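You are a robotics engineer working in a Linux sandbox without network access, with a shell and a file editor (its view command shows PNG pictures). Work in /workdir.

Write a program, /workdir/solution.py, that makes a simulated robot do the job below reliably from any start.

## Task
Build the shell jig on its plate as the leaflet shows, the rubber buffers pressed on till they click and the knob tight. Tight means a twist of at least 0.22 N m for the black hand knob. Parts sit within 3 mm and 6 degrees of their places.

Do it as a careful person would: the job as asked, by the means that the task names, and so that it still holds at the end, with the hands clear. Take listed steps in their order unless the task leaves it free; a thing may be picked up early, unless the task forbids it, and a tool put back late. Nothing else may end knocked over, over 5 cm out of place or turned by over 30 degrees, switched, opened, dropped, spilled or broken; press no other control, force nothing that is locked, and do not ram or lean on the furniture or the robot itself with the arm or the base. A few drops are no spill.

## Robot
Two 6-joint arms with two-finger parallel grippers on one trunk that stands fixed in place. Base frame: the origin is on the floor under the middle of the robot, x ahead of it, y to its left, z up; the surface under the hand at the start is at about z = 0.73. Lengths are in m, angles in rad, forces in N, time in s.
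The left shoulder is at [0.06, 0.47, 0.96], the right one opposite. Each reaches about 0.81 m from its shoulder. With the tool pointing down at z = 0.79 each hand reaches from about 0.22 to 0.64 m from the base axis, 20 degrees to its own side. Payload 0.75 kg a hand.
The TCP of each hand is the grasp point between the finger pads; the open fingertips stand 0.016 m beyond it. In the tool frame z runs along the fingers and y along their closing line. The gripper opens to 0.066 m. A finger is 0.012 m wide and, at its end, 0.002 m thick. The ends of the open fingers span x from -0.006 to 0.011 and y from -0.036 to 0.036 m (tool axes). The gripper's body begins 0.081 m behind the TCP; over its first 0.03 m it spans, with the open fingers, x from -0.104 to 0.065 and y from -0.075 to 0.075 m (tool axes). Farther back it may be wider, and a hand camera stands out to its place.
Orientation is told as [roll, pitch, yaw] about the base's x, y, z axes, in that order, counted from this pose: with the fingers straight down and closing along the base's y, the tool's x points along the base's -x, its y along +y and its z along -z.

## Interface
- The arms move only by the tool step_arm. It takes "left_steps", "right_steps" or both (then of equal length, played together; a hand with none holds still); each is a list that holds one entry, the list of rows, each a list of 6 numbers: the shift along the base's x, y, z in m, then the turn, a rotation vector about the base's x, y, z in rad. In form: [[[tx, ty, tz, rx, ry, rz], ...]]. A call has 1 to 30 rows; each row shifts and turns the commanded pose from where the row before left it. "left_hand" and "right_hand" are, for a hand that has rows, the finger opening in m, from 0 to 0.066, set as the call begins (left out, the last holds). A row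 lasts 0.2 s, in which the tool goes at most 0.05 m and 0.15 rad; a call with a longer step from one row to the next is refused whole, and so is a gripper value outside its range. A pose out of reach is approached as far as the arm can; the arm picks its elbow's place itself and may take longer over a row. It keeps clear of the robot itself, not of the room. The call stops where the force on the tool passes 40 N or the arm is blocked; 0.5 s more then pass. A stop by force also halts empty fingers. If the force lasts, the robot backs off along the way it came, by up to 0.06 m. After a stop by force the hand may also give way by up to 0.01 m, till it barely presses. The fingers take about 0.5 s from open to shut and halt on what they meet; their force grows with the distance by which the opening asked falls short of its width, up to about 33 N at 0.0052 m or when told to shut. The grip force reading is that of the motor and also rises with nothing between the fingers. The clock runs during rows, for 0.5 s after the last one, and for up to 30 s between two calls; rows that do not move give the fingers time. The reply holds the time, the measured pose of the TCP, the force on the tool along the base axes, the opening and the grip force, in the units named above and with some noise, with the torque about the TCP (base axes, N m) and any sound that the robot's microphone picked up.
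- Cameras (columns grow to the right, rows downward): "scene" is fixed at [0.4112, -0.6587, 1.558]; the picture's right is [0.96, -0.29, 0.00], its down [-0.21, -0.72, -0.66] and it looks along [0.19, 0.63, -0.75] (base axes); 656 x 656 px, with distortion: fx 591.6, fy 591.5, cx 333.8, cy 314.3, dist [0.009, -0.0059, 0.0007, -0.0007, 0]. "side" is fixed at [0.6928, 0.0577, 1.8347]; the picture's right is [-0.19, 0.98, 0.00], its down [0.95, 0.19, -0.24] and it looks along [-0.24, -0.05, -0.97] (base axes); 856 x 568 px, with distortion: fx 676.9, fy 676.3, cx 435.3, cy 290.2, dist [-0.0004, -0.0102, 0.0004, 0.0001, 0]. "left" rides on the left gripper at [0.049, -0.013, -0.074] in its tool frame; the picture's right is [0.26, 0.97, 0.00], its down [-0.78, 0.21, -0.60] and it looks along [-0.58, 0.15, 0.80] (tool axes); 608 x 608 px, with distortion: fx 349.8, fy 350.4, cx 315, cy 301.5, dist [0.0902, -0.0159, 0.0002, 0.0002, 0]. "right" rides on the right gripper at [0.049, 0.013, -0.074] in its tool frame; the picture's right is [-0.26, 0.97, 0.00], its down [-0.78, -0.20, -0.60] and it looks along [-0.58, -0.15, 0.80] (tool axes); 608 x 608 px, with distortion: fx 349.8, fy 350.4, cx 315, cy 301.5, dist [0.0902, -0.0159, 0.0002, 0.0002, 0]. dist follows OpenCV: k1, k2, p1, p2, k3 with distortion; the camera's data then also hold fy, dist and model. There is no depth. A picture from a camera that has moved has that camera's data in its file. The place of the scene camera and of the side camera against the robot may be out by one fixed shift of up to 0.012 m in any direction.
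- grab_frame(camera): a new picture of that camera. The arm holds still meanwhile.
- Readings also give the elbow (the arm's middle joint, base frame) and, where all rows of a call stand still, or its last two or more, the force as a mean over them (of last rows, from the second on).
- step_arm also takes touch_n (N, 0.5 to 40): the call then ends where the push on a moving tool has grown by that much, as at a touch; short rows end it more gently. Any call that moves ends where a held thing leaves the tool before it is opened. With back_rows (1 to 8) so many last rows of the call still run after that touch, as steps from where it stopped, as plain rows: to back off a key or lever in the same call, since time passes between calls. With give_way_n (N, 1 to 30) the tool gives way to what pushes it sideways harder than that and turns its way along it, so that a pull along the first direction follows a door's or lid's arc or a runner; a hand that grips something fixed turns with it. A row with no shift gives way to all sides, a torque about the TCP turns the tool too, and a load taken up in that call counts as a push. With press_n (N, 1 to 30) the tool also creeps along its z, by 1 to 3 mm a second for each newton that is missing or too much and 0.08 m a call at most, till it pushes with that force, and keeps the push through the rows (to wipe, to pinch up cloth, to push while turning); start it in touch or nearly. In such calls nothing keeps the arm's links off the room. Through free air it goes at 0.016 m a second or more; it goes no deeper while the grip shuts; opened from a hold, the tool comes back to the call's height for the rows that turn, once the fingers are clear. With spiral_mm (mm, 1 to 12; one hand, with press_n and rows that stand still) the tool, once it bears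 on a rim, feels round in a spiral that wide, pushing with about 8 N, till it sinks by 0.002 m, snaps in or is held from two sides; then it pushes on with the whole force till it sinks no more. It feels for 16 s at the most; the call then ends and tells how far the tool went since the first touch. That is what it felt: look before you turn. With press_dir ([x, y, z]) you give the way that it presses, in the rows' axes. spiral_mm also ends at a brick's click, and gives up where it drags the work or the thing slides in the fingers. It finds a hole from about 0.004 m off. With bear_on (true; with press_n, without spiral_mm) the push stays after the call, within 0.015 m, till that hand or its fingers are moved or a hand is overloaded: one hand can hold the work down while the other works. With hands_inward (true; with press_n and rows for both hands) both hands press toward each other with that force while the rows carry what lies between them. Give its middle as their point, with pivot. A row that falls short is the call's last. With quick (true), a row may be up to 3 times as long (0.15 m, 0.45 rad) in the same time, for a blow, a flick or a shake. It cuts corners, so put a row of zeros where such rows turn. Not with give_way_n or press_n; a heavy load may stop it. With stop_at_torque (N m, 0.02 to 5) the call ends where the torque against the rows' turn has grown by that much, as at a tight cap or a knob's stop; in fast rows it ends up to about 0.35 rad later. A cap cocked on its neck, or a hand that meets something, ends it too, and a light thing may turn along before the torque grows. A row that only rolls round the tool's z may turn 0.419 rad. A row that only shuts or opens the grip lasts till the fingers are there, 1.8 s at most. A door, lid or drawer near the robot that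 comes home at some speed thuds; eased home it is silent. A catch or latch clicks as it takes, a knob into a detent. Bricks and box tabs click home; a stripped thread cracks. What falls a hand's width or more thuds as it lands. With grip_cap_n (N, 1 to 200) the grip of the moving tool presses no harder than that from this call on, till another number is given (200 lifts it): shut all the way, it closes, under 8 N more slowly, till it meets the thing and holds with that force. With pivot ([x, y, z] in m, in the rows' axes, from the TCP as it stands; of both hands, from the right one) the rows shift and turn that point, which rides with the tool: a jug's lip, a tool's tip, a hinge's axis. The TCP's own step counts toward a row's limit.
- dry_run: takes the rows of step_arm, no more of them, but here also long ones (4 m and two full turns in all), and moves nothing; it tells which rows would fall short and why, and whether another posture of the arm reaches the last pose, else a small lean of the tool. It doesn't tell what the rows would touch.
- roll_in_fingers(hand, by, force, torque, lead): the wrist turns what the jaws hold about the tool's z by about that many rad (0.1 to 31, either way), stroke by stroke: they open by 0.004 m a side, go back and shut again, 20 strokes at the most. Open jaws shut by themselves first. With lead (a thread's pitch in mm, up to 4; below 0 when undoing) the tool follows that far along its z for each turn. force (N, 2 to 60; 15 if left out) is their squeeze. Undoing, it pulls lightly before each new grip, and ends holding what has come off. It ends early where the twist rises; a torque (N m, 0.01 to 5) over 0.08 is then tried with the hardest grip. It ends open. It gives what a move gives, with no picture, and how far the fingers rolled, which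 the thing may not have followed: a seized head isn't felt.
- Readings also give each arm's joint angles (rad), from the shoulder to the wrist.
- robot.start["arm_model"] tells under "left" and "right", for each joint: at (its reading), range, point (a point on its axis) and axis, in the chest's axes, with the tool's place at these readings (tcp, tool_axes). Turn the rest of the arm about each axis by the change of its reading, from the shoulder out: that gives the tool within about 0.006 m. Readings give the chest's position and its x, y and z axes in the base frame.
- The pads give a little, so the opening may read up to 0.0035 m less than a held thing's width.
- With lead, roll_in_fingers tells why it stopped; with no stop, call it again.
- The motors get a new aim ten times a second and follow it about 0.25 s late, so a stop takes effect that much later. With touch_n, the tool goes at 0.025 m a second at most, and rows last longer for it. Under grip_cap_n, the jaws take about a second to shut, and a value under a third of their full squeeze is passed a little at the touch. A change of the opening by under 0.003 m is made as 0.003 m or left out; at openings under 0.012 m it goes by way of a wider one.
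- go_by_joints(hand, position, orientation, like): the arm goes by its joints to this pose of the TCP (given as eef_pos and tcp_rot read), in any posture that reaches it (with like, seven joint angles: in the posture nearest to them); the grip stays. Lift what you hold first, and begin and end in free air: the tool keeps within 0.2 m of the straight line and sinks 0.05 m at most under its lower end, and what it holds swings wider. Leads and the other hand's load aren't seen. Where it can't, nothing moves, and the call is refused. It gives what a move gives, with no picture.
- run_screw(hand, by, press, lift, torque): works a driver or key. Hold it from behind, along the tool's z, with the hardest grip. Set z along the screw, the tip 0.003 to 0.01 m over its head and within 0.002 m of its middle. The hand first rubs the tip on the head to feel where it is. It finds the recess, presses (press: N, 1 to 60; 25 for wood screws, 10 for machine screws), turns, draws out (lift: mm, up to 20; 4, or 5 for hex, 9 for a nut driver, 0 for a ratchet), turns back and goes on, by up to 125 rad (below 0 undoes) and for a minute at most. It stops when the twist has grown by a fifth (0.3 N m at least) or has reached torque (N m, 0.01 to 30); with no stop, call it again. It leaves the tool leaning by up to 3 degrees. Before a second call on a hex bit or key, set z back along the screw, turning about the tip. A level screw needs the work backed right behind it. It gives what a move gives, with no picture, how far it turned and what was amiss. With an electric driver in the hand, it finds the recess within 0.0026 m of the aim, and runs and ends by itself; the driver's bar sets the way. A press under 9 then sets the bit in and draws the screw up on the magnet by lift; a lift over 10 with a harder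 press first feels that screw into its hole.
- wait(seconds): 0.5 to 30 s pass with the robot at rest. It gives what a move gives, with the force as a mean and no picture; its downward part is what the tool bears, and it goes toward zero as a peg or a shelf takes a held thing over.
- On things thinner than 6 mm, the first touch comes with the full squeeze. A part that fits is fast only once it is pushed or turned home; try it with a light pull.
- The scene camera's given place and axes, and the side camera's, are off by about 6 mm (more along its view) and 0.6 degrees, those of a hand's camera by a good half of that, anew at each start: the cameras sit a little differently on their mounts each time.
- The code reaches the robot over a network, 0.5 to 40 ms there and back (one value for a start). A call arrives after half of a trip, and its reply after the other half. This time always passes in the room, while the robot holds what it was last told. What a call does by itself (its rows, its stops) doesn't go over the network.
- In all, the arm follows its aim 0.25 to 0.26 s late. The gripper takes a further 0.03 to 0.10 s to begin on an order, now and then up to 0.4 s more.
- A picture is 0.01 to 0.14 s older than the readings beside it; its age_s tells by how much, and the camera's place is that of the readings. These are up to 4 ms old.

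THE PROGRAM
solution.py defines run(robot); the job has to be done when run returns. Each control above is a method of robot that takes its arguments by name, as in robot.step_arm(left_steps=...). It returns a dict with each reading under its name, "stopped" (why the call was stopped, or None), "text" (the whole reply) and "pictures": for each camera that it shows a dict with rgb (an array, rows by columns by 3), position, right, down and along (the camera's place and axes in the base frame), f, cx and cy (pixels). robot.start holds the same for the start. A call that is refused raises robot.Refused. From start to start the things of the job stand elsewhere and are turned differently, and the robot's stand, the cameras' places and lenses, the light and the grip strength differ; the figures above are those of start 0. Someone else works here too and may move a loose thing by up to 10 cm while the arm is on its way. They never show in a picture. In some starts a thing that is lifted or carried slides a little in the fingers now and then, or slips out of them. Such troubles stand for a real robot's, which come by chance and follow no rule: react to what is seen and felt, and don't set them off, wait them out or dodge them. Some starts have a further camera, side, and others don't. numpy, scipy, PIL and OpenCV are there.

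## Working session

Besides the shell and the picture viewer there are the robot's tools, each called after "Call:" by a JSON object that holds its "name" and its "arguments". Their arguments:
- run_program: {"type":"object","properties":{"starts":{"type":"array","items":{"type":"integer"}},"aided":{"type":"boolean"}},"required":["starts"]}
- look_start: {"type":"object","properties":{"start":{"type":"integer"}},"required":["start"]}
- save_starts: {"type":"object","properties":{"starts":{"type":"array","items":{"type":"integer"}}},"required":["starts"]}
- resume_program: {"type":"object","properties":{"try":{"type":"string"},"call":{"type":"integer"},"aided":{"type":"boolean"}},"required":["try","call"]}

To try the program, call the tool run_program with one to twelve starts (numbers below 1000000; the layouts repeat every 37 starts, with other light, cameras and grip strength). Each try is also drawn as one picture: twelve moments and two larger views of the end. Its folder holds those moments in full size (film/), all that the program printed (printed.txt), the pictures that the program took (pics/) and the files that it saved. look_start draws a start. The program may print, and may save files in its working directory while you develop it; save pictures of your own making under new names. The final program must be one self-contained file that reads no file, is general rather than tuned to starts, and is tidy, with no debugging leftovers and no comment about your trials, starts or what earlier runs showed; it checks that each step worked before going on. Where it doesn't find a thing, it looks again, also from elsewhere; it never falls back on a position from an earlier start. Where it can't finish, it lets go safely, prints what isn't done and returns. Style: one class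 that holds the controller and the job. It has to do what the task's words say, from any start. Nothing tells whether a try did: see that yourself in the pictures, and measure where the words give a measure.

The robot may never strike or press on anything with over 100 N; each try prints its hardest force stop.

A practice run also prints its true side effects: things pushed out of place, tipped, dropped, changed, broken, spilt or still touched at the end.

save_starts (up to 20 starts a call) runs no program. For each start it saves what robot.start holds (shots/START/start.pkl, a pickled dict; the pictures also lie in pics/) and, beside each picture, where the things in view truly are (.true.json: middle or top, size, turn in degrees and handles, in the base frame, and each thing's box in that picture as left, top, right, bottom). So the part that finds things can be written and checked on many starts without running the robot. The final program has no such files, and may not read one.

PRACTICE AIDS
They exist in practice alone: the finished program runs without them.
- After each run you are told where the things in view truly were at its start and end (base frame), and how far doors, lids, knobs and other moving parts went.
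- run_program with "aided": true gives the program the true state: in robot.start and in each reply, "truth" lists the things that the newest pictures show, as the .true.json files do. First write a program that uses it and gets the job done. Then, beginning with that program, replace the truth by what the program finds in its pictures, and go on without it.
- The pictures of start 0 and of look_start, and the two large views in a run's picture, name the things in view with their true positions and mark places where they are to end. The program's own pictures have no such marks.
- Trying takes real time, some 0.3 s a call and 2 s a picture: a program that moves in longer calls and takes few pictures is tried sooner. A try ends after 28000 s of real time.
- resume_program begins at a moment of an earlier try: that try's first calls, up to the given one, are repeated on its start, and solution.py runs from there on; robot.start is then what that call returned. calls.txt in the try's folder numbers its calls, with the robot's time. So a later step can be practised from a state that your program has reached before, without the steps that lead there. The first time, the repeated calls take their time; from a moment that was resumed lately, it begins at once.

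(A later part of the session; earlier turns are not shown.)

```bash
cd /workdir && cat src/g6_finding.py src/g7_grips.py src/c1_motion.py src/c2_room.py
```

```text
# ---------------------------------------------------------------- how the small parts look
# For each kind: its colour, the radius of its patch of that colour, the height of its middle (mm).
LOOKS = {'knob': ('black', 18, 15), 'buffer': ('black', 10, 8.5), 'post': ('red', 11, 24), 'sleeve': ('brass', 8, 9),
         'strap': ('blue', 20, 6), 'pin': ('steel', 6.5, 19)}
SAME_BOTH_WAYS = ('pin', 'sleeve')
SEEK_AREA = (-222, 235, -600, 450)
SEEK_SPOTS = ((-110, -340), (-20, -420), (90, -330), (-30, -260), (130, -190), (-150, -190), (-150, -30), (140, -30),
              (-150, 140), (130, 140), (0, 300), (-120, -500), (110, -500))
SLANTS = ((0, 0), (0.7, 0.15), (-0.7, 0.15))
LEVELS = np.array([-MAT_THICK, 0, BLOCK_TOP, PLATE_TOP]) / 1000


def colour_masks(view, mat_colour):
    """Which pixels have the colour of which parts, judged against the colour of the mat."""
    red, green, blue = np.log(np.maximum(cv2.GaussianBlur(view.image, (0, 0), 1.0), 3) / mat_colour).transpose(2, 0, 1)
    light, warm, lush = (red + green + blue) / 3, red - blue, green - (red + blue) / 2
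    shade = np.clip(128 + 100 * light, 0, 255).astype(np.uint8)
    return {'black': ((light < -0.8) | (light < -0.2) & (lush < -0.07)) & (np.abs(warm) < 0.35),
            'red': (lush < -0.35) & (warm > 0.6),
            'brass': (lush > 0.02) & (warm > 0.85),
            'blue': warm < -0.4,
            'steel': (lush < -0.055) & (np.abs(warm) < 0.24) & (light > -0.3),
            'uneven': cv2.absdiff(shade, cv2.medianBlur(shade, 61)) > 10}


def outline_mask(view, body):
    """The pixels within a body's outline."""
    hull = cv2.convexHull(np.round(project(view, apply(body.T, body.shape.outline))).astype(np.int32))
    return cv2.fillConvexPoly(np.zeros(view.hidden.shape, np.uint8), hull, 1) > 0


def within(box, points, wider=0):
    """Which points (m) lie over a box (mm)."""
    x, y = points[..., 0] * 1000, points[..., 1] * 1000
    return (x > box[0] - wider) & (x < box[1] + wider) & (y > box[2] - wider) & (y < box[3] + wider)


def patches(mask, seen, radius):
    """Cells of a map around which a patch of about that radius stands out."""
    def mean(r):
        return cv2.GaussianBlur((mask & seen).astype(np.float32), (0, 0), r) / np.maximum(
            cv2.GaussianBlur(seen.astype(np.float32), (0, 0), r), 0.1)

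    inner = mean(0.6 * radius)
    response = inner - 1.15 * mean(1.2 * radius)
    peaks = (response == cv2.dilate(response, np.ones((2 * int(radius) + 1,) * 2))) & (response > 0.2) & (inner > 0.5)
    peaks &= cv2.GaussianBlur(seen.astype(np.float32), (0, 0), 0.6 * radius) > 0.8
    return sorted(map(tuple, np.argwhere(peaks)), key=lambda cell: -response[cell])


def ways_to_lie(kind):
    """Axes that a part may have, and whether it then rests on a level face."""
    spins = {'strap': range(0, 360, 10), 'knob': range(0, 72, 12)}.get(kind, [0])
    tilts = [0] if kind == 'strap' else range(0, 91 if kind in SAME_BOTH_WAYS else 181, 30)
    return [(Rotation.from_euler('ZYZ', (heading, tilt, spin), degrees=True).as_matrix(), tilt % 90 == 0)
            for tilt in tilts for heading in range(0, 360, {0: 360, 90: 15, 180: 360}.get(tilt, 30))
            for spin in spins[::3 if tilt % 180 else 1]]


def middle(body):
    return apply(body.T, EZ * LOOKS[body.kind][2] / 1000)


# How far a part may be from a first guess, as a twist about its middle.
RESTING_SPREAD = np.diag([0.004, 0.004, 0.2, 0.004, 0.004, 0.0007]) ** 2
LEANING_SPREAD = np.diag([0.2, 0.2, 0.2, 0.005, 0.005, 0.005]) ** 2
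FOLLOWING_SPREAD = {True: np.diag([0.004, 0.004, 0.05, 0.002, 0.002, 0.0005]) ** 2,
                    False: np.diag([0.04, 0.04, 0.04, 0.0015, 0.0015, 0.0015]) ** 2}


def is_plain(part):
    """Whether the view that a part was last fitted to leaves no doubt that it is there."""
    return part.score > 0.42 and part.contrast > (0.15 if part.kind == 'pin' else 0.5)


# ---------------------------------------------------------------- how the parts are held
WIDTH = {'long rib': 12, 'tall rib': 12, 'low rib': 12, 'buffer': 20, 'post': 20, 'pin': 14, 'sleeve': 18,
         'strap': 26, 'knob': 37}
MASS = {'long rib': 0.15, 'tall rib': 0.12, 'low rib': 0.09, 'strap': 0.05, 'sleeve': 0.03, 'pin': 0.03, 'post': 0.03}
# Heights at which the pads may meet a small part (mm), the best one first.
PAD_HEIGHTS = {'buffer': (8.5, 10, 11.5, 7, 5.5), 'post': (28, 22), 'pin': (19, 22, 16), 'sleeve': (10, 12, 8, 6),
               'strap': (7.5, 9), 'knob': (16, 18, 14)}


def grips(kind, rib):
    """The ways to hold a part: the hand's pose in the part's frame, and what speaks against each."""
    if kind in PAD_HEIGHTS:
        pads = [((x, 1.1 * (kind == 'knob'), z), 0.3 * k + abs(x) / 10) for k, z in enumerate(PAD_HEIGHTS[kind])
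                for x in ((0, -12, 12) if kind == 'strap' else (0,))]
        leans = {'strap': range(-48, 49, 6), 'knob': range(-174, 181, 6)}.get(kind, range(0, 181, 6))
    else:
        frame, solid = rib.solids[0]
        face = np.flip(solid.grid[len(solid.grid) // 2], 0)
        inside = cv2.distanceTransform(face.astype(np.uint8), cv2.DIST_L2, 3) * solid.size * 1000
        pads, leans = [], range(-50, 51, 5)
        for x in range(-80, 81, 4):
            column = inside[:, int((x / 1000 - solid.low[0]) / solid.size)]
            row = np.argmax(column > 0) + int(0.017 / solid.size)
            if column[row] > 6.5:
                pads.append(((x, 0, (solid.high[1] - row * solid.size) * 1000), abs(x) / 20))
    return [Record(H=pose(R, np.array(pad) / 1000 - R @ PAD), cost=cost) for pad, cost in pads
            for R in (tool_axes(0, np.radians(lean), roll) for lean in leans for roll in (0, np.pi))]


def likenesses(kind):
    """The turns of a part about its axis that make no difference to holding it."""
    count = {'strap': 1, 'knob': 5}.get(kind, 36 if kind in PAD_HEIGHTS else 2)
    return [pose(turn(EZ * 2 * np.pi * k / count)) for k in range(count)]


def strain(q):
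    """What speaks against a posture: joints near their limits, above all a stretched elbow, and a twisted wrist."""
    spare = np.minimum(q - LOWEST, HIGHEST - q)
    return np.maximum(1 - spare / 0.3, 0).sum() * 2 + 0.3 * abs(q[3]) + 0.3 * abs(q[5]) if spare.min() > 0.04 else np.inf


BACK_OFF = 0.035


class JigBuilder:
    """Drives the two arms and builds the shell jig."""

    def __init__(self, robot):
        self.robot = robot
        self.reading = robot.start
        self.shapes = kit_shapes()
        self.grips = {kind: grips(kind, self.shapes[kind]) for kind in WIDTH}
        self.bodies = []
        self.board = None
        self.ground = None
        self.map = None
        self.sounds = ''
        self.arms = [Record(side=side, error=np.zeros(len(ERROR_SPREAD)), spread=np.diag(ERROR_SPREAD ** 2 + 1e-14),
                            q=None, aim=None, gap=OPEN, mount=None, held=None, grip=None, load=0.0,
                            mat_colour=np.array([115.0, 134, 123]))
                     for side in SHOULDER]
        self.left, self.right = self.arms
        self.read(robot.start)

    # ------------------------------------------------------------ moving
    def read(self, reply):
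        self.reading = reply
        for arm in self.arms:
            q = np.array(reply[arm.side + '_joint angles'])[[0, 1, 3, 4, 5, 6]] * MIRROR[arm.side]
            T, axes, places = chain(arm.side, q)
            q += np.linalg.pinv(np.cross(axes, T[:3, 3] - places).T) @ (reply[arm.side + '_eef_pos'] - T[:3, 3])
            if arm.q is not None:
                kept = np.exp(-np.sqrt(np.abs(q - arm.q).sum() / 0.1))
                arm.error[REST] *= kept
                arm.spread[REST] *= kept
                arm.spread[:, REST] *= kept
                arm.spread[REST, REST] += np.diag(ERROR_SPREAD[REST] ** 2) * (1 - kept ** 2)
            arm.q, arm.gap = q, reply[arm.side + '_finger_gap']
            if arm.held:
                arm.held.T = self.hand(arm) @ arm.grip

    def other(self, arm):
        return self.right if arm is self.left else self.left

    def hand(self, arm, q=None):
        return true_hand(arm.side, arm.q if q is None else q, arm.error, arm.load)

    def joints(self, arm, T):
        return joints_to_read(arm.side, T, arm.error, arm.load)

    def reaches(self, arm, T):
        q = self.joints(arm, T)
        return bool(((q > LOWEST) & (q < HIGHEST)).all())

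    def pose_read(self, arm):
        R = Rotation.from_euler('xyz', self.reading[arm.side + '_tcp_rot']).as_matrix()
        return pose(R @ tool_axes(0, 0), self.reading[arm.side + '_eef_pos'])

    def send(self, arm, aims, pause=1, opening=None, **options):
        """Command the poses `aims` one after the other. False if the robot stopped on the way."""
        rows = []
        for aim in aims:
            twist = twist_between(aim, arm.aim)
            count = int(max(np.linalg.norm(twist[:3]) / 0.145, np.linalg.norm(twist[3:]) / 0.048)) + 1
            rows += [(np.roll(twist, 3) / count).tolist()] * count
            arm.aim = aim
        rows += [[0.0] * 6] * pause
        if opening is not None:
            options[arm.side + '_hand'] = float(np.clip(opening, 0, OPEN))
        for k in range(0, len(rows), 30):
            self.read(self.robot.step_arm(**{arm.side + '_steps': [rows[k:k + 30]]}, **options))
            self.sounds += self.reading['text']
            if self.reading['stopped']:
                arm.aim = self.pose_read(arm)
                return False
        return True

    def drive(self, arm, path, lead=0.0, **options):
        """Bring the joints through the readings `path`. Each is led by what it is going to trail, and by `lead`;
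        one that has nowhere to go is left slack."""
        q, way, aims = arm.q, np.zeros(6), []
        for goal in path:
            moves = np.abs(goal - q) > 0.0005
            way, q = np.where(moves, np.sign(goal - q), way), np.where(moves, goal, q)
            aims.append(chain(arm.side, q + usual_lag(arm.side, q, way, arm.load) + lead)[0])
        return self.send(arm, aims, **options)

    def settle(self, arm, T, points=(PAD,), within=0.0005, height_within=0.0015, tries=10):
        """Creep till the given points of the hand are where they are at pose T. Every joint that moves adds
        some scatter, so as few of them move as will do."""
        scale = np.array([1, 1, within / height_within])
        short = np.zeros(6)
        for attempt in range(tries + 1):
            here = self.hand(arm)
            off = (apply(T, points) - apply(here, points)) * scale
            turned = turn_between(T[:3, :3], here[:3, :3]) * within / 0.02
            if max(np.linalg.norm(off, axis=1).max(), np.linalg.norm(turned)) < within:
                return True
            if attempt == tries:
                return False
            _, axes, places = chain(arm.side, arm.q + arm.error[ZERO])
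            shifts = [(np.cross(axes, p - arm.error[BASE] - places) * scale).T for p in apply(here, points)]
            step = fewest_steps(np.vstack(shifts + [axes.T * within / 0.02]), np.r_[off.ravel(), turned])
            goal = arm.q + step
            lead = np.where(short * step > 0, short, 0)
            if not self.drive(arm, [goal], lead):
                return False
            short = np.clip(lead + 0.7 * (goal - arm.q) * (step != 0), -0.01, 0.01)

    def glide(self, arm, T, step=0.008, **options):
        """Move the hand straight to T."""
        return self.drive(arm, [self.joints(arm, via) for via in between(self.hand(arm), T, step)], **options)

    def swing(self, arm, start, end):
        """Joint readings on the plain way between two postures."""
        count = int(np.ceil(np.abs((end - start) * (1.4, 1.4, 1, 0.8, 0.8, 0.6)).max() / 0.06 + 1e-9))
        return [start + (end - start) * k / count for k in range(1, count + 1)]

    def set_fingers(self, arm, opening, **options):
        self.send(arm, [], pause=4, opening=opening, **options)

    def park_pose(self, arm):
        return pose(tool_axes(0, 0), SHOULDER[arm.side] * (1, 0.95, 1) + (0.25, 0, 0.08))

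    def start_arms(self):
        """Take both arms aside, to poses that are then known to be the commanded ones."""
        for arm in self.arms:
            arm.aim = self.park_pose(arm)
            like = np.insert(joints_for(arm.side, arm.aim) * MIRROR[arm.side], 2, 0)
            self.read(self.robot.go_by_joints(hand=arm.side, position=arm.aim[:3, 3].tolist(),
                                              orientation=[0, 0, 0], like=like.tolist()))

    # ------------------------------------------------------------ keeping clear
    def cells(self, points):
        """Cells of the height map under the points, and the points' heights over the mat (mm)."""
        local = apply(inverse(self.board.T), points) * 1000
        i, j = np.clip(local[:, :2] - MAP_CORNER + 0.5, 0, np.array(MAP_SIZE) - 1).astype(int).T
        return i, j, local[:, 2]

    def chart_ground(self):
        """The height map of what never moves: table, board, the robot's trunk and the bounds of the work place."""
        x, y = np.indices(MAP_SIZE) + np.reshape(MAP_CORNER, (2, 1, 1))
        ahead, aside, _ = apply(self.board.T, np.stack([x, y, 0 * x], -1) / 1000).transpose(2, 0, 1)
        self.ground = np.full(MAP_SIZE, -MAT_THICK, np.float32)
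        self.ground[(x > MAT[0]) & (x < MAT[1]) & (y > MAT[2]) & (y < MAT[3])] = 0
        self.ground[ahead < TRUNK_FRONT] = (TRUNK_TOP - self.board.T[2, 3]) * 1000
        arm_bases = np.hypot(ahead - SHOULDER['left'][0], np.abs(aside) - SHOULDER['left'][1]) < 0.09
        self.ground[arm_bases | (x > BOUNDS[0]) | (y > BOUNDS[1])] = 260
        self.mark(self.ground, self.board)

    def mark(self, height, body):
        i, j, z = self.cells(apply(body.T, body.shape.skin))
        np.maximum.at(height, (i, j), z.astype(np.float32))

    def chart(self, without=None):
        """Make the height maps of all that stands on the table, widened by each of the margins."""
        height = self.ground.copy()
        for body in self.bodies:
            if not any(body is other for other in (without, self.board, self.left.held, self.right.held)):
                self.mark(height, body)
        layers = []
        for r in range(MARGINS[-1] + 1):
            if r in MARGINS:
                layers.append(height + np.float32(0.6 * r))
            height = cv2.dilate(height, cv2.getStructuringElement(cv2.MORPH_RECT if r % 2 else cv2.MORPH_CROSS, (3, 3)))
        self.map = cv2.merge(layers)

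    def room(self, points):
        """The widest margin (mm) that all of the points keep; -1 if one is inside something."""
        i, j, z = self.cells(points)
        return ((-1,) + MARGINS)[int((z[:, None] > self.map[i, j]).all(0).sum())]

    def apart(self, arm, points, margin=0.02):
        """Whether the points keep clear of the other arm's hand and of what it holds."""
        other = self.other(arm)
        tree = cKDTree(apply(self.hand(other), self.moving_skin(other)))
        return np.isinf(tree.query(points, distance_upper_bound=margin)[0]).all()

    def moving_skin(self, arm, gap=None):
        skin = hand_skin(arm.gap if gap is None else gap)
        return np.vstack([skin, apply(arm.grip, arm.held.shape.outline)]) if arm.held else skin

    def raised(self, arm, T, height):
        """T lifted to a height, and drawn toward the shoulder as far as the arm's reach asks."""
        T = shifted(T, EZ * max(height - T[2, 3], 0))
        outward = unit((T[:3, 3] - WRIST_TO_TCP * T[:3, 2] - SHOULDER[arm.side]) * (1, 1, 0))
        for _ in range(20):
            if self.joints(arm, T)[2] > LOWEST[2] + 0.1:
                break
            T = shifted(T, -0.01 * outward)
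        return T

    def route(self, arm, T):
        """Joint readings along a clear way to T: the plain one, or one that goes over the top."""
        skin, here = self.moving_skin(arm), self.hand(arm)
        ends = [(end, self.room(apply(end, skin))) for end in (here, T)]
        for height in (None, 0.06, 0.1, 0.14, 0.18, 0.22, 0.26, 0.3, 0.34):
            stops = [] if height is None else [self.raised(arm, end, self.board.T[2, 3] + height) for end in (here, T)]
            if not all(self.reaches(arm, stop) for stop in stops):
                continue
            if stops:
                path = [self.joints(arm, via) for via in between(here, stops[0], 0.02)]
                path += path[-1:] + self.swing(arm, path[-1], self.joints(arm, stops[1]))
                path += path[-1:] + [self.joints(arm, via) for via in between(stops[1], T, 0.02)]
            else:
                path = self.swing(arm, arm.q, self.joints(arm, T))
            checks = np.array([arm.q] + path)
            hands = [self.hand(arm, q) for q in np.vstack([checks[1:], (checks[1:] + checks[:-1]) / 2])]
            if all(self.room(apply(hand, skin)) >= min([MARGINS[-2]] + [
                    kept - 2 + 100 * np.linalg.norm(twist_between(hand, end) * (0.2, 0.2, 0.2, 1, 1, 1))
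                    for end, kept in ends]) for hand in hands) and self.apart(
                    arm, np.vstack([apply(hand, skin[::3]) for hand in hands])):
                return path
        return None

    def travel(self, arm, T, beside=False):
        """Take the hand to T through free air. The other arm makes way, unless this one is to work beside it."""
        if not beside and np.linalg.norm(self.hand(self.other(arm))[:3, 3] - T[:3, 3]) < 0.45:
            self.park(self.other(arm))
        self.chart()
        path = self.route(arm, T)
        if path is None:
            raise RuntimeError('no clear way for the %s arm' % arm.side)
        if not self.drive(arm, path, pause=2):
            raise RuntimeError('the %s arm was stopped on its way' % arm.side)

    def park(self, arm):
        if np.linalg.norm(self.hand(arm)[:3, 3] - self.park_pose(arm)[:3, 3]) > 0.05:
            self.travel(arm, self.park_pose(arm), beside=True)
```

```bash
cd /workdir && cat src/c3_look.py src/c4_parts.py src/c5_plan.py src/c6_handle.py
```

```text
    # ------------------------------------------------------------ looking
    def picture(self, camera):
        return make_view(self.robot.grab_frame(camera=camera)['pictures'][camera])

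    def add(self, kind, T, **more):
        body = Record(kind=kind, shape=self.shapes[kind], T=T, **{'fixed': False, 'placed': False, **more})
        self.bodies.append(body)
        return body

    def landmarks(self):
        return [body for body in self.bodies if body.fixed]

    def find_mount(self, arm):
        """Find how a hand's camera sits, from the outline of the open fingers in its picture."""
        view = make_view(self.robot.start['pictures'][arm.side])
        view.T = inverse(self.pose_read(arm)) @ view.T
        tips = [Record(shape=fingertips_shape(arm.gap), T=STILL)]
        fit = search(view, tips, [], view.T[:3, 3], np.diag([0.005] * 3 + [0.003] * 3) ** 2, 2000)
        arm.mount = inverse(fit.motion) @ view.T
        return fit.score

    def lay_out(self, T):
        """Put the board, with the ribs in their rack, at T."""
        self.bodies = []
        self.board = self.add('board', T, fixed=True)
        for k, kind in enumerate(RACK):
            place = np.array([RACK_X, RACK_Y + RACK_PITCH * k, 10 * (kind == 'long rib')]) / 1000
            self.add(kind, T @ pose(p=place), fixed=True)

    def find_board(self, view):
        """Seek the board all over the table in front of the robot."""
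        self.lay_out(pose(p=(0.48, 0.05, TABLE_TOP + MAT_THICK / 1000)))
        centre = self.board.T[:3, 3]
        fit = search(view, self.bodies, self.bodies, centre, np.diag([0.008, 0.008, 0.04, 0.07, 0.07, 0.008]) ** 2, 30000)
        T = fit.motion @ self.board.T
        self.lay_out(pose(turn(EZ * np.arctan2(T[1, 0], T[0, 0])), (*T[:2, 3], centre[2])))
        self.chart_ground()
        return fit.score

    def look_fixed(self, camera):
        """A picture from a fixed camera, its place put right by the jig's edges."""
        view = self.picture(camera)
        fit = align(view, self.landmarks(), self.bodies, view.T[:3, 3], np.eye(6) * 0.012 ** 2, 8)
        view.T = inverse(fit.motion) @ view.T
        return view

    def learn(self, arm, view, movers, about, weights):
        """Fit the edges of the movers to a view, and put what that shows down to the arm's errors, which move
        them as much as `weights` say. Tells how well the edges agree."""
        slopes = error_slopes(arm.side, arm.q, arm.error, arm.load, about) * weights
        spread = slopes @ arm.spread @ slopes.T
        far = max(np.linalg.norm(about - view.T[:3, 3]), 0.1)
        reach = view.f[0] * np.sqrt(np.trace(spread[:3, :3]) * (0.15 if movers[0].fixed else 0.03) ** 2
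                                    + np.trace(spread[3:, 3:])) / max(far, 0.15 * movers[0].fixed)
        if reach > 10:
            fit = search(view, movers, self.bodies, about, spread, 6000)
        else:
            fit = align(view, movers, self.bodies, about, spread, max(reach, 3))
        fit.gain = arm.spread @ slopes.T @ np.linalg.inv(spread)
        fit.good = fit.score > 0.35 and fit.count > (40 if movers[0].fixed else 15)
        if fit.good:
            arm.spread -= fit.gain @ (spread - fit.spread) @ fit.gain.T
        return fit

    def correct(self, arm, change):
        arm.error += change
        if arm.held:
            arm.grip = nudged(arm.grip, arm.error[GRIP], PAD)
            arm.held.T = self.hand(arm) @ arm.grip
        arm.error[GRIP] = 0

    def look(self, arm):
        """A picture from a hand's camera. The jig's edges in it tell where the hand truly is."""
        view, other = self.picture(arm.side), self.other(arm)
        view.T = self.hand(arm) @ arm.mount
        view.hidden = hand_mask(view, self.hand(arm), arm.gap) | hand_mask(view, self.hand(other), other.gap, True)
        fit = self.learn(arm, view, self.landmarks(), view.T[:3, 3], np.arange(len(ERROR_SPREAD)) < GRIP.start)
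        view.score = fit.score * fit.good
        if fit.good:
            view.T = inverse(fit.motion) @ view.T
            for _ in range(4):
                self.correct(arm, fit.gain @ twist_between(view.T, self.hand(arm) @ arm.mount))
        return view

    def see_held(self, arm, view, own):
        """Find in a view, the hand's own or another, where a held part is. Tells how well its edges agree."""
        about = apply(self.hand(arm), PAD)
        fit = self.learn(arm, view, [arm.held], about, np.arange(len(ERROR_SPREAD)) >= GRIP.start * own)
        if fit.good:
            self.correct(arm, fit.gain @ twist_between(fit.motion @ pose(p=about), pose(p=about)))
        return fit.score * fit.good

    def doubt_grip(self, arm, times=1.0):
        """Allow for a held part having moved between the pads."""
        arm.spread[GRIP] = arm.spread[:, GRIP] = 0
        arm.spread[GRIP, GRIP] = np.diag(ERROR_SPREAD[GRIP] * (1, times, 1, times, 1, times)) ** 2

    def viewpoint(self, arm, target, distance, swivel=0.0, lean=0.0):
        """A reachable, clear pose in which the hand's camera sees the target past the fingertips."""
        self.chart()
        spot = arm.mount[:3, 3] + distance * unit(np.array([0.008, 0, 0.017]) - arm.mount[:3, 3])
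        for more, aside in sorted(product(np.arange(-0.5, 1, 0.05), np.arange(-0.9, 1, 0.3)),
                                  key=lambda change: np.hypot(change[0], 0.7 * change[1])):
            R = tool_axes(heading_to(arm.side, target) + swivel + aside, lean + more)
            T = pose(R, target - R @ spot)
            if self.reaches(arm, T) and self.room(apply(T, self.moving_skin(arm, OPEN))) >= MARGINS[-2]:
                return T
        return None

    def calibrate(self, arm):
        """Show the plate to a hand's camera from several sides, to learn the arm's errors."""
        inward = -np.sign(SHOULDER[arm.side][1])
        good = 0
        for distance, swivel, lean in ((0.36, 0, 0), (0.3, -0.6, 0.15), (0.28, 0.5, -0.15), (0.26, -0.2, 0.4),
                                       (0.34, -0.3, 0.2), (0.32, 0.3, 0.1)):
            T = self.viewpoint(arm, apply(self.board.T, (-0.02, -0.03 - 0.04 * inward, 0)), distance, swivel * inward, lean)
            if T is not None and good < 3:
                self.travel(arm, T)
                good += self.look(arm).score > 0.45
        if good < 3:
            raise RuntimeError("the %s hand's camera does not make out the plate" % arm.side)

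    # ------------------------------------------------------------ finding the small parts
    def colours(self, arm, view):
        """Give a view its colour masks and edge maps. The mat's colour is taken from it if it shows enough of the mat."""
        spots = np.stack(np.meshgrid(np.arange(MAT[0] + 8, MAT[1], 8), np.arange(MAT[2] + 8, 200, 8), 0), -1)
        spots = apply(self.board.T, spots.reshape(-1, 3) / 1000)
        pixels = project(view, spots[unit(spots - view.T[:3, 3]) @ view.T[:3, 2] > 0.6])
        u, v = pixels[in_sight(view, pixels)].astype(int).T
        seen = np.log(view.image[v, u] + 1)
        seen = seen[(np.abs(seen @ (-0.5, 1, -0.5) - 0.14) < 0.07) & (np.abs(seen @ (1, 0, -1)) < 0.25)]
        if len(seen) > 40:
            arm.mat_colour = np.exp(np.median(seen, axis=0))
        view.masks, view.maps = colour_masks(view, arm.mat_colour), edge_maps(view)

    def refit(self, view, part, spread, reach):
        """Lay a part's edges on those of a view, and judge how well its edges and its colour agree with it."""
        others = [body for body in self.bodies if body is not part]
        fit = align(view, [part], others + [part], middle(part), spread, reach)
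        part.T = fit.motion @ part.T
        points = apply(part.T, part.shape.outline)
        part.shown = (in_sight(view, project(view, points)) & ~covered(view.T[:3, 3], points, others)).mean()
        inside = outline_mask(view, part)
        around = cv2.dilate(inside.view(np.uint8), np.ones((9, 9), np.uint8)) > inside
        colour = view.masks[LOOKS[part.kind][0]]
        part.fill, spill = ((colour & area & ~view.hidden).sum() / ((area & ~view.hidden).sum() + 1)
                            for area in (inside, around))
        part.score, part.contrast = fit.score, part.fill - spill
        part.merit = fit.score + 0.2 * np.log(fit.count + 1) + 0.1 * part.contrast + 0.08 * part.rests
        return fit

    def identify(self, view, kind, way, tries=4):
        """The part of a kind that best explains what a view shows around the ray `way`."""
        eye = view.T[:3, 3]

        def laid(R, level, ray, rests=True):
            part = Record(kind=kind, shape=self.shapes[kind], T=pose(R), fixed=False, placed=False, rests=rests)
            high = self.board.T[2, 3] + level + middle(part)[2] - apply(part.T, part.shape.outline)[:, 2].min()
            part.T = pose(R, eye + ray * (high - eye[2]) / ray[2] - middle(part))
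            return part

        spot = middle(laid(np.eye(3), 0, way))
        i, j, _ = self.cells(spot + np.c_[circle(0.025), np.zeros(32)])
        levels = LEVELS[np.unique(np.abs(self.ground[i, j, None] / 1000 - LEVELS).argmin(1))]
        scale = view.f[0] / ((spot - eye) @ view.T[:3, 2])
        most = 8 if kind == 'strap' else 4
        steps = np.argwhere(np.ones((2 * most + 1,) * 2)) - most
        shifts = steps[:, None] * 0.0025 * scale
        colour = np.pad(view.masks[LOOKS[kind][0]], 1)[None]
        guesses = []
        for R, rests in ways_to_lie(kind):
            part = laid(R, levels[0], way)
            points, tangents = edge_points(view, [part], [part], 0.002 * scale)
            if len(points) > 8:
                pixels, direction = edge_directions(view, points, tangents)
                centre = project(view, middle(part)[None])
                scores = (nearness(view.maps, pixels + shifts, direction).mean(1) + 0.1 * np.log(len(points))
                          + 0.3 * nearness(colour, 0.8 * pixels + 0.2 * centre + shifts, 0).mean(1)
                          - 0.03 * (steps ** 2).sum(1) / most ** 2)
                guesses.append((scores.max(), rests, R, rays(view, centre + shifts[scores.argmax()])[0]))
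        guesses.sort(key=lambda guess: -guess[0] - 0.2 * (abs(guess[2][2, 2]) > 0.99))
        found = []
        for rests, count in ((True, 1 + min(tries, 10)), (False, tries)):
            for _, _, R, ray in [guess for guess in guesses if guess[1] == rests][:count]:
                for level in levels if rests else levels[:1]:
                    found.append(laid(R, level, ray, rests))
                    self.refit(view, found[-1], RESTING_SPREAD if rests else LEANING_SPREAD, 0.002 * scale)
        for part in sorted(found, key=lambda part: -part.merit)[:2]:
            found.append(Record(**{**vars(part), 'rests': False}))
            self.refit(view, found[-1], LEANING_SPREAD, 0.0015 * scale)
        return max(found, key=lambda part: part.merit, default=None)

    def candidates(self, view):
        """Kinds and rays of the coloured patches that nothing known explains."""
        x, y = np.meshgrid(np.arange(*SEEK_AREA[:2], 2), np.arange(*SEEK_AREA[2:], 2), indexing='ij')
        spots = np.stack([x, y, 0 * x], -1) / 1000
        eye = apply(inverse(self.board.T), view.T[:3, 3])
        raised = spots + (eye - spots) * PLATE_TOP / 1000 / eye[2]
        sight = unit(spots - eye) @ self.board.T[:3, :3].T
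        pixels = project(view, apply(self.board.T, spots.reshape(-1, 3)))
        seen = in_sight(view, pixels).reshape(x.shape) & (sight @ view.T[:3, 2] > 0.6) & (sight[..., 2] < -0.55)
        u, v = (pixels.reshape(*x.shape, 2) * seen[..., None] + 0.5).astype(int).transpose(2, 0, 1)
        printed = within(PLATE_LABEL, raised, 2) | within(MAT_LABEL, spots, 2) | within((-32, 32, -62, 62), raised)
        plate = within(PLATE, raised, 2)
        for kind, (colour, radius, _) in LOOKS.items():
            mask = view.masks[colour][v, u]
            if kind == 'pin':
                mask = np.where(plate, view.masks['uneven'][v, u] & within(PLATE, raised, -9), mask)
            for cell in patches(mask & ~printed if kind in ('pin', 'sleeve') else mask, seen, radius / 2):
                foot = apply(self.board.T, raised[cell] if plate[cell] else spots[cell]) + 0.001 * EZ
                if not covered(view.T[:3, 3], foot[None], self.bodies)[0]:
                    yield kind, sight[cell]

    def loose(self, kind=None):
        return [body for body in self.bodies if body.kind in LOOKS and kind in (None, body.kind)
                and not body.placed and all(body is not arm.held for arm in self.arms)]

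    def forget(self, part):
        self.bodies = [body for body in self.bodies if body is not part]

    def survey(self, arm, view):
        """Bring the loose parts up to date with a view: follow them, forget those that are gone, add new ones."""
        self.colours(arm, view)
        for part in self.loose():
            sight = middle(part) - view.T[:3, 3]
            far = np.linalg.norm(sight)
            if far < 0.33 and sight[2] < -0.55 * far and sight @ view.T[:3, 2] > 0.6 * far:
                self.forget(part)
                again = Record(**vars(part))
                self.refit(view, again, FOLLOWING_SPREAD[part.rests], 0.0015 * view.f[0] / far)
                if again.shown > 0.8 and is_plain(again) and far < max(0.2, part.far):
                    part.T, part.far = again.T, far
                if again.shown < 0.8 or again.fill > (0.1 if part.kind == 'pin' else 0.55):
                    self.bodies.append(part)
        for kind, way in self.candidates(view):
            part = self.identify(view, kind, way)
            if part and part.shown > 0.65 and is_plain(part) and all(
                    np.linalg.norm(middle(part) - middle(other)) > 0.013 for other in self.loose()):
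                part.far = np.linalg.norm(middle(part) - view.T[:3, 3])
                self.bodies.append(part)

    def look_at(self, spot, distance, slant=0):
        """Survey a spot with the hand that has the nearer view of it. `slant` picks another side to look from."""
        for arm in sorted(self.arms, key=lambda arm: np.linalg.norm(spot - SHOULDER[arm.side])):
            swivel, lean = SLANTS[slant % len(SLANTS)]
            T = None if arm.held else self.viewpoint(arm, spot, distance, swivel, lean)
            if T is not None:
                self.travel(arm, T)
                view = self.look(arm)
                self.survey(arm, view)
                return view
        return None

    def missing(self):
        return [kind for kind in LOOKS
                if sum(body.kind == kind for body in self.bodies) < (6 if kind == 'buffer' else 1)]

    def seek(self, kinds, near=None):
        """Look over the table, round after round from other sides, till all parts of these kinds are known."""
        spots = [apply(self.board.T, (x / 1000, y / 1000, 0)) for x, y in SEEK_SPOTS]
        if near is not None:
            spots = [np.r_[near[:2], spots[0][2]]] + sorted(spots, key=lambda spot: np.linalg.norm(spot - near))
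        for slant in range(3):
            for spot in spots:
                if not set(kinds) & set(self.missing()):
                    return
                self.look_at(spot, 0.26 - 0.03 * slant, slant)

    def examine(self, part):
        """Look closely at a loose part and settle how it lies. False if it is not there."""
        for slant in range(3):
            view = self.look_at(middle(part), 0.16, slant)
            if not any(part is body for body in self.bodies):
                return False
            if view is not None:
                self.forget(part)
                found = self.identify(view, part.kind, unit(middle(part) - view.T[:3, 3]), 60)
                self.bodies.append(part)
                if found and found.shown > 0.65 and is_plain(found):
                    part.T, part.rests = found.T, found.rests
                    if found.score > (0.5 if part.kind == 'pin' else 0.58) or slant == 2:
                        return True
        self.forget(part)
        return False

    # ------------------------------------------------------------ choosing grips
    def holds(self, part, T, rise, arms, only=None, skews=(0,), pivot=(0, 0, 0)):
        """For each arm and grip, the easiest way to hold a part that stands at T, and `rise` above that.
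        The hand may be tipped sideways by one of the skews about a point of the part."""
        kind, found = part.kind, {}
        self.chart(without=part)
        skins = {spare: hand_skin((WIDTH[kind] + spare) / 1000) for spare in (12, 7)}
        upright = [T @ like for like in likenesses(kind)]
        ways = np.array([nudged(way, np.r_[unit(np.cross(way[:3, 1], EZ)) * skew, 0, 0, 0], apply(T, pivot))
                         for way in upright for skew in skews])
        skewed = np.tile(np.abs(skews), len(upright))
        for arm, (k, grip) in product(arms, enumerate(self.grips[kind])):
            if only is not None and (arm.side, k) not in only:
                continue
            hands = ways @ grip.H
            wrists = hands[:, :3, 3] - WRIST_TO_TCP * hands[:, :3, 2] - SHOULDER[arm.side]
            far = np.maximum(np.linalg.norm(wrists, axis=1), np.linalg.norm(wrists + rise * EZ, axis=1))
            usable = (hands[:, 2, 2] < -0.55) & (np.abs(hands[:, 2, 1]) < 0.45) & (far < 0.63)
            plain = grip.cost + 2 * (1 + hands[:, 2, 2]) + 4 * np.abs(hands[:, 2, 1]) + 10 * skewed
            rough = plain + 20 * np.maximum(far - 0.58, 0) + 0.4 * (unit(wrists[:, :2]) * hands[:, :2, 0]).sum(1)
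            best = Record(cost=np.inf)
            for n in sorted(np.nonzero(usable)[0], key=lambda n: rough[n]):
                if plain[n] + 1 > best.cost:
                    continue
                hand, spare, room = hands[n], 12, self.room(apply(hands[n], skins[12]))
                if room < 3 and self.room(apply(hand, skins[7])) > room + 1:
                    spare, room = 7, self.room(apply(hand, skins[7]))
                cost = plain[n] + (spare < 12) + {-1: np.inf, 0: np.inf, 1: 4, 2: 1.8, 3: 0.7}.get(room, 0)
                if cost < best.cost:
                    cost += max(strain(self.joints(arm, shifted(hand, up * EZ))) for up in (0, rise))
                if cost < best.cost and self.room(apply(hand, skins[spare] - BACK_OFF * EZ)) > 0:
                    best = Record(cost=cost, arm=arm, H=grip.H, T=ways[n], upright=upright[n // len(skews)],
                                  opening=(WIDTH[kind] + spare) / 1000)
            if best.cost < np.inf:
                found[arm.side, k] = best
        return found

    # ------------------------------------------------------------ taking and setting
    def follow(self, arm, part):
        """Look at a part that the hand is about to take."""
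        view = self.look(arm)
        fit = align(view, [part], self.bodies, apply(part.T, part.shape.outline.mean(0)),
                    FOLLOWING_SPREAD[part.rests], 6)
        if fit.score < 0.38:
            raise RuntimeError('the %s is no longer where it was' % part.kind)
        part.T = fit.motion @ part.T

    def pick(self, part, hold):
        arm = hold.arm
        part.T = hold.upright
        ahead = inverse(part.T) @ hold.T @ hold.H
        self.set_fingers(arm, hold.opening)
        self.travel(arm, part.T @ ahead @ pose(p=-BACK_OFF * EZ))
        self.follow(arm, part)
        self.settle(arm, part.T @ ahead @ pose(p=-0.7 * BACK_OFF * EZ), within=0.0012, height_within=0.003, tries=3)
        self.glide(arm, part.T @ ahead, step=0.005)
        self.settle(arm, part.T @ ahead, within=0.0008, height_within=0.0008, tries=5)
        self.set_fingers(arm, 0)
        if not -0.0045 < arm.gap - WIDTH[part.kind] / 1000 < 0.002:
            raise RuntimeError('the fingers did not close on the %s' % part.kind)
        pad = pose(p=apply(hold.H, PAD))
        off = twist_between(inverse(self.hand(arm)) @ part.T @ pad, inverse(hold.H) @ pad)
        arm.held, arm.grip = part, nudged(inverse(hold.H), off * (0, 1, 0, 1, 0, 1), PAD)
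        arm.load, part.fixed = MASS.get(part.kind, 0.01), False
        self.doubt_grip(arm)
        self.glide(arm, shifted(self.hand(arm), 0.03 * EZ), step=0.005)

    def watch(self, arm, spot):
        """Bring the other hand's camera to see a spot from the side. None if it finds no place for that."""
        watcher = self.other(arm)
        for distance in (0.22, 0.25, 0.28, 0.32):
            T = self.viewpoint(watcher, spot, distance, 0, 0.45)
            if T is not None and self.apart(watcher, apply(T, self.moving_skin(watcher)), 0.05):
                self.travel(watcher, T, beside=True)
                return watcher
        return None

    def observe(self, arm, watcher=None):
        """Find where a held part truly is, with the hand's own camera and perhaps with the other's."""
        scores = [self.see_held(arm, self.look(eye), eye is arm) for eye in (arm, watcher) if eye]
        return max(scores)

    def line_up(self, arm, target, points, watcher=None, within=0.0006):
        """Bring the mating points of a held part to where they are at pose `target`."""
        for attempt in range(3):
            self.observe(arm, watcher)
            off = apply(target, points) - apply(arm.held.T, points)
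            if np.linalg.norm(off * (1, 1, 0.4), axis=1).max() < within * (1 + 0.3 * attempt):
                return
            self.settle(arm, target @ inverse(arm.grip), apply(arm.grip, points), within * 0.8, tries=6)

    def push(self, arm, T, point, force, steps=4):
        """Aim at the hand pose T and bear down at a point with a force beyond that, little by little."""
        goal = self.joints(arm, T)
        lead = torques(arm.side, arm.q, point, -force * EZ) / STIFFNESS
        way = np.sign(lead) * (np.abs(lead) > 0.002)
        slack = usual_lag(arm.side, goal, way, arm.load)
        return self.send(arm, [chain(arm.side, goal + slack + lead * k / steps)[0] for k in range(1, steps + 1)], pause=2)

    def lower(self, arm, target, force):
        """Let a held part down to the pose `target`, pushing up to a force. Tells how far above it stays."""
        T = target @ inverse(arm.grip)
        self.glide(arm, T, step=0.004)
        for share in (0.4, 1):
            if share == 1 and arm.held.T[2, 3] - target[2, 3] < 0.0008:
                break
            self.push(arm, T, arm.held.T[:3, 3], share * force)
        return arm.held.T[2, 3] - target[2, 3]

    def release(self, arm, opening):
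        """Take the push off, open the fingers and draw them back."""
        self.drive(arm, [arm.q])
        self.set_fingers(arm, opening)
        arm.held, arm.load = None, 0.0
        self.glide(arm, self.hand(arm) @ pose(p=-BACK_OFF * EZ), step=0.007)
```

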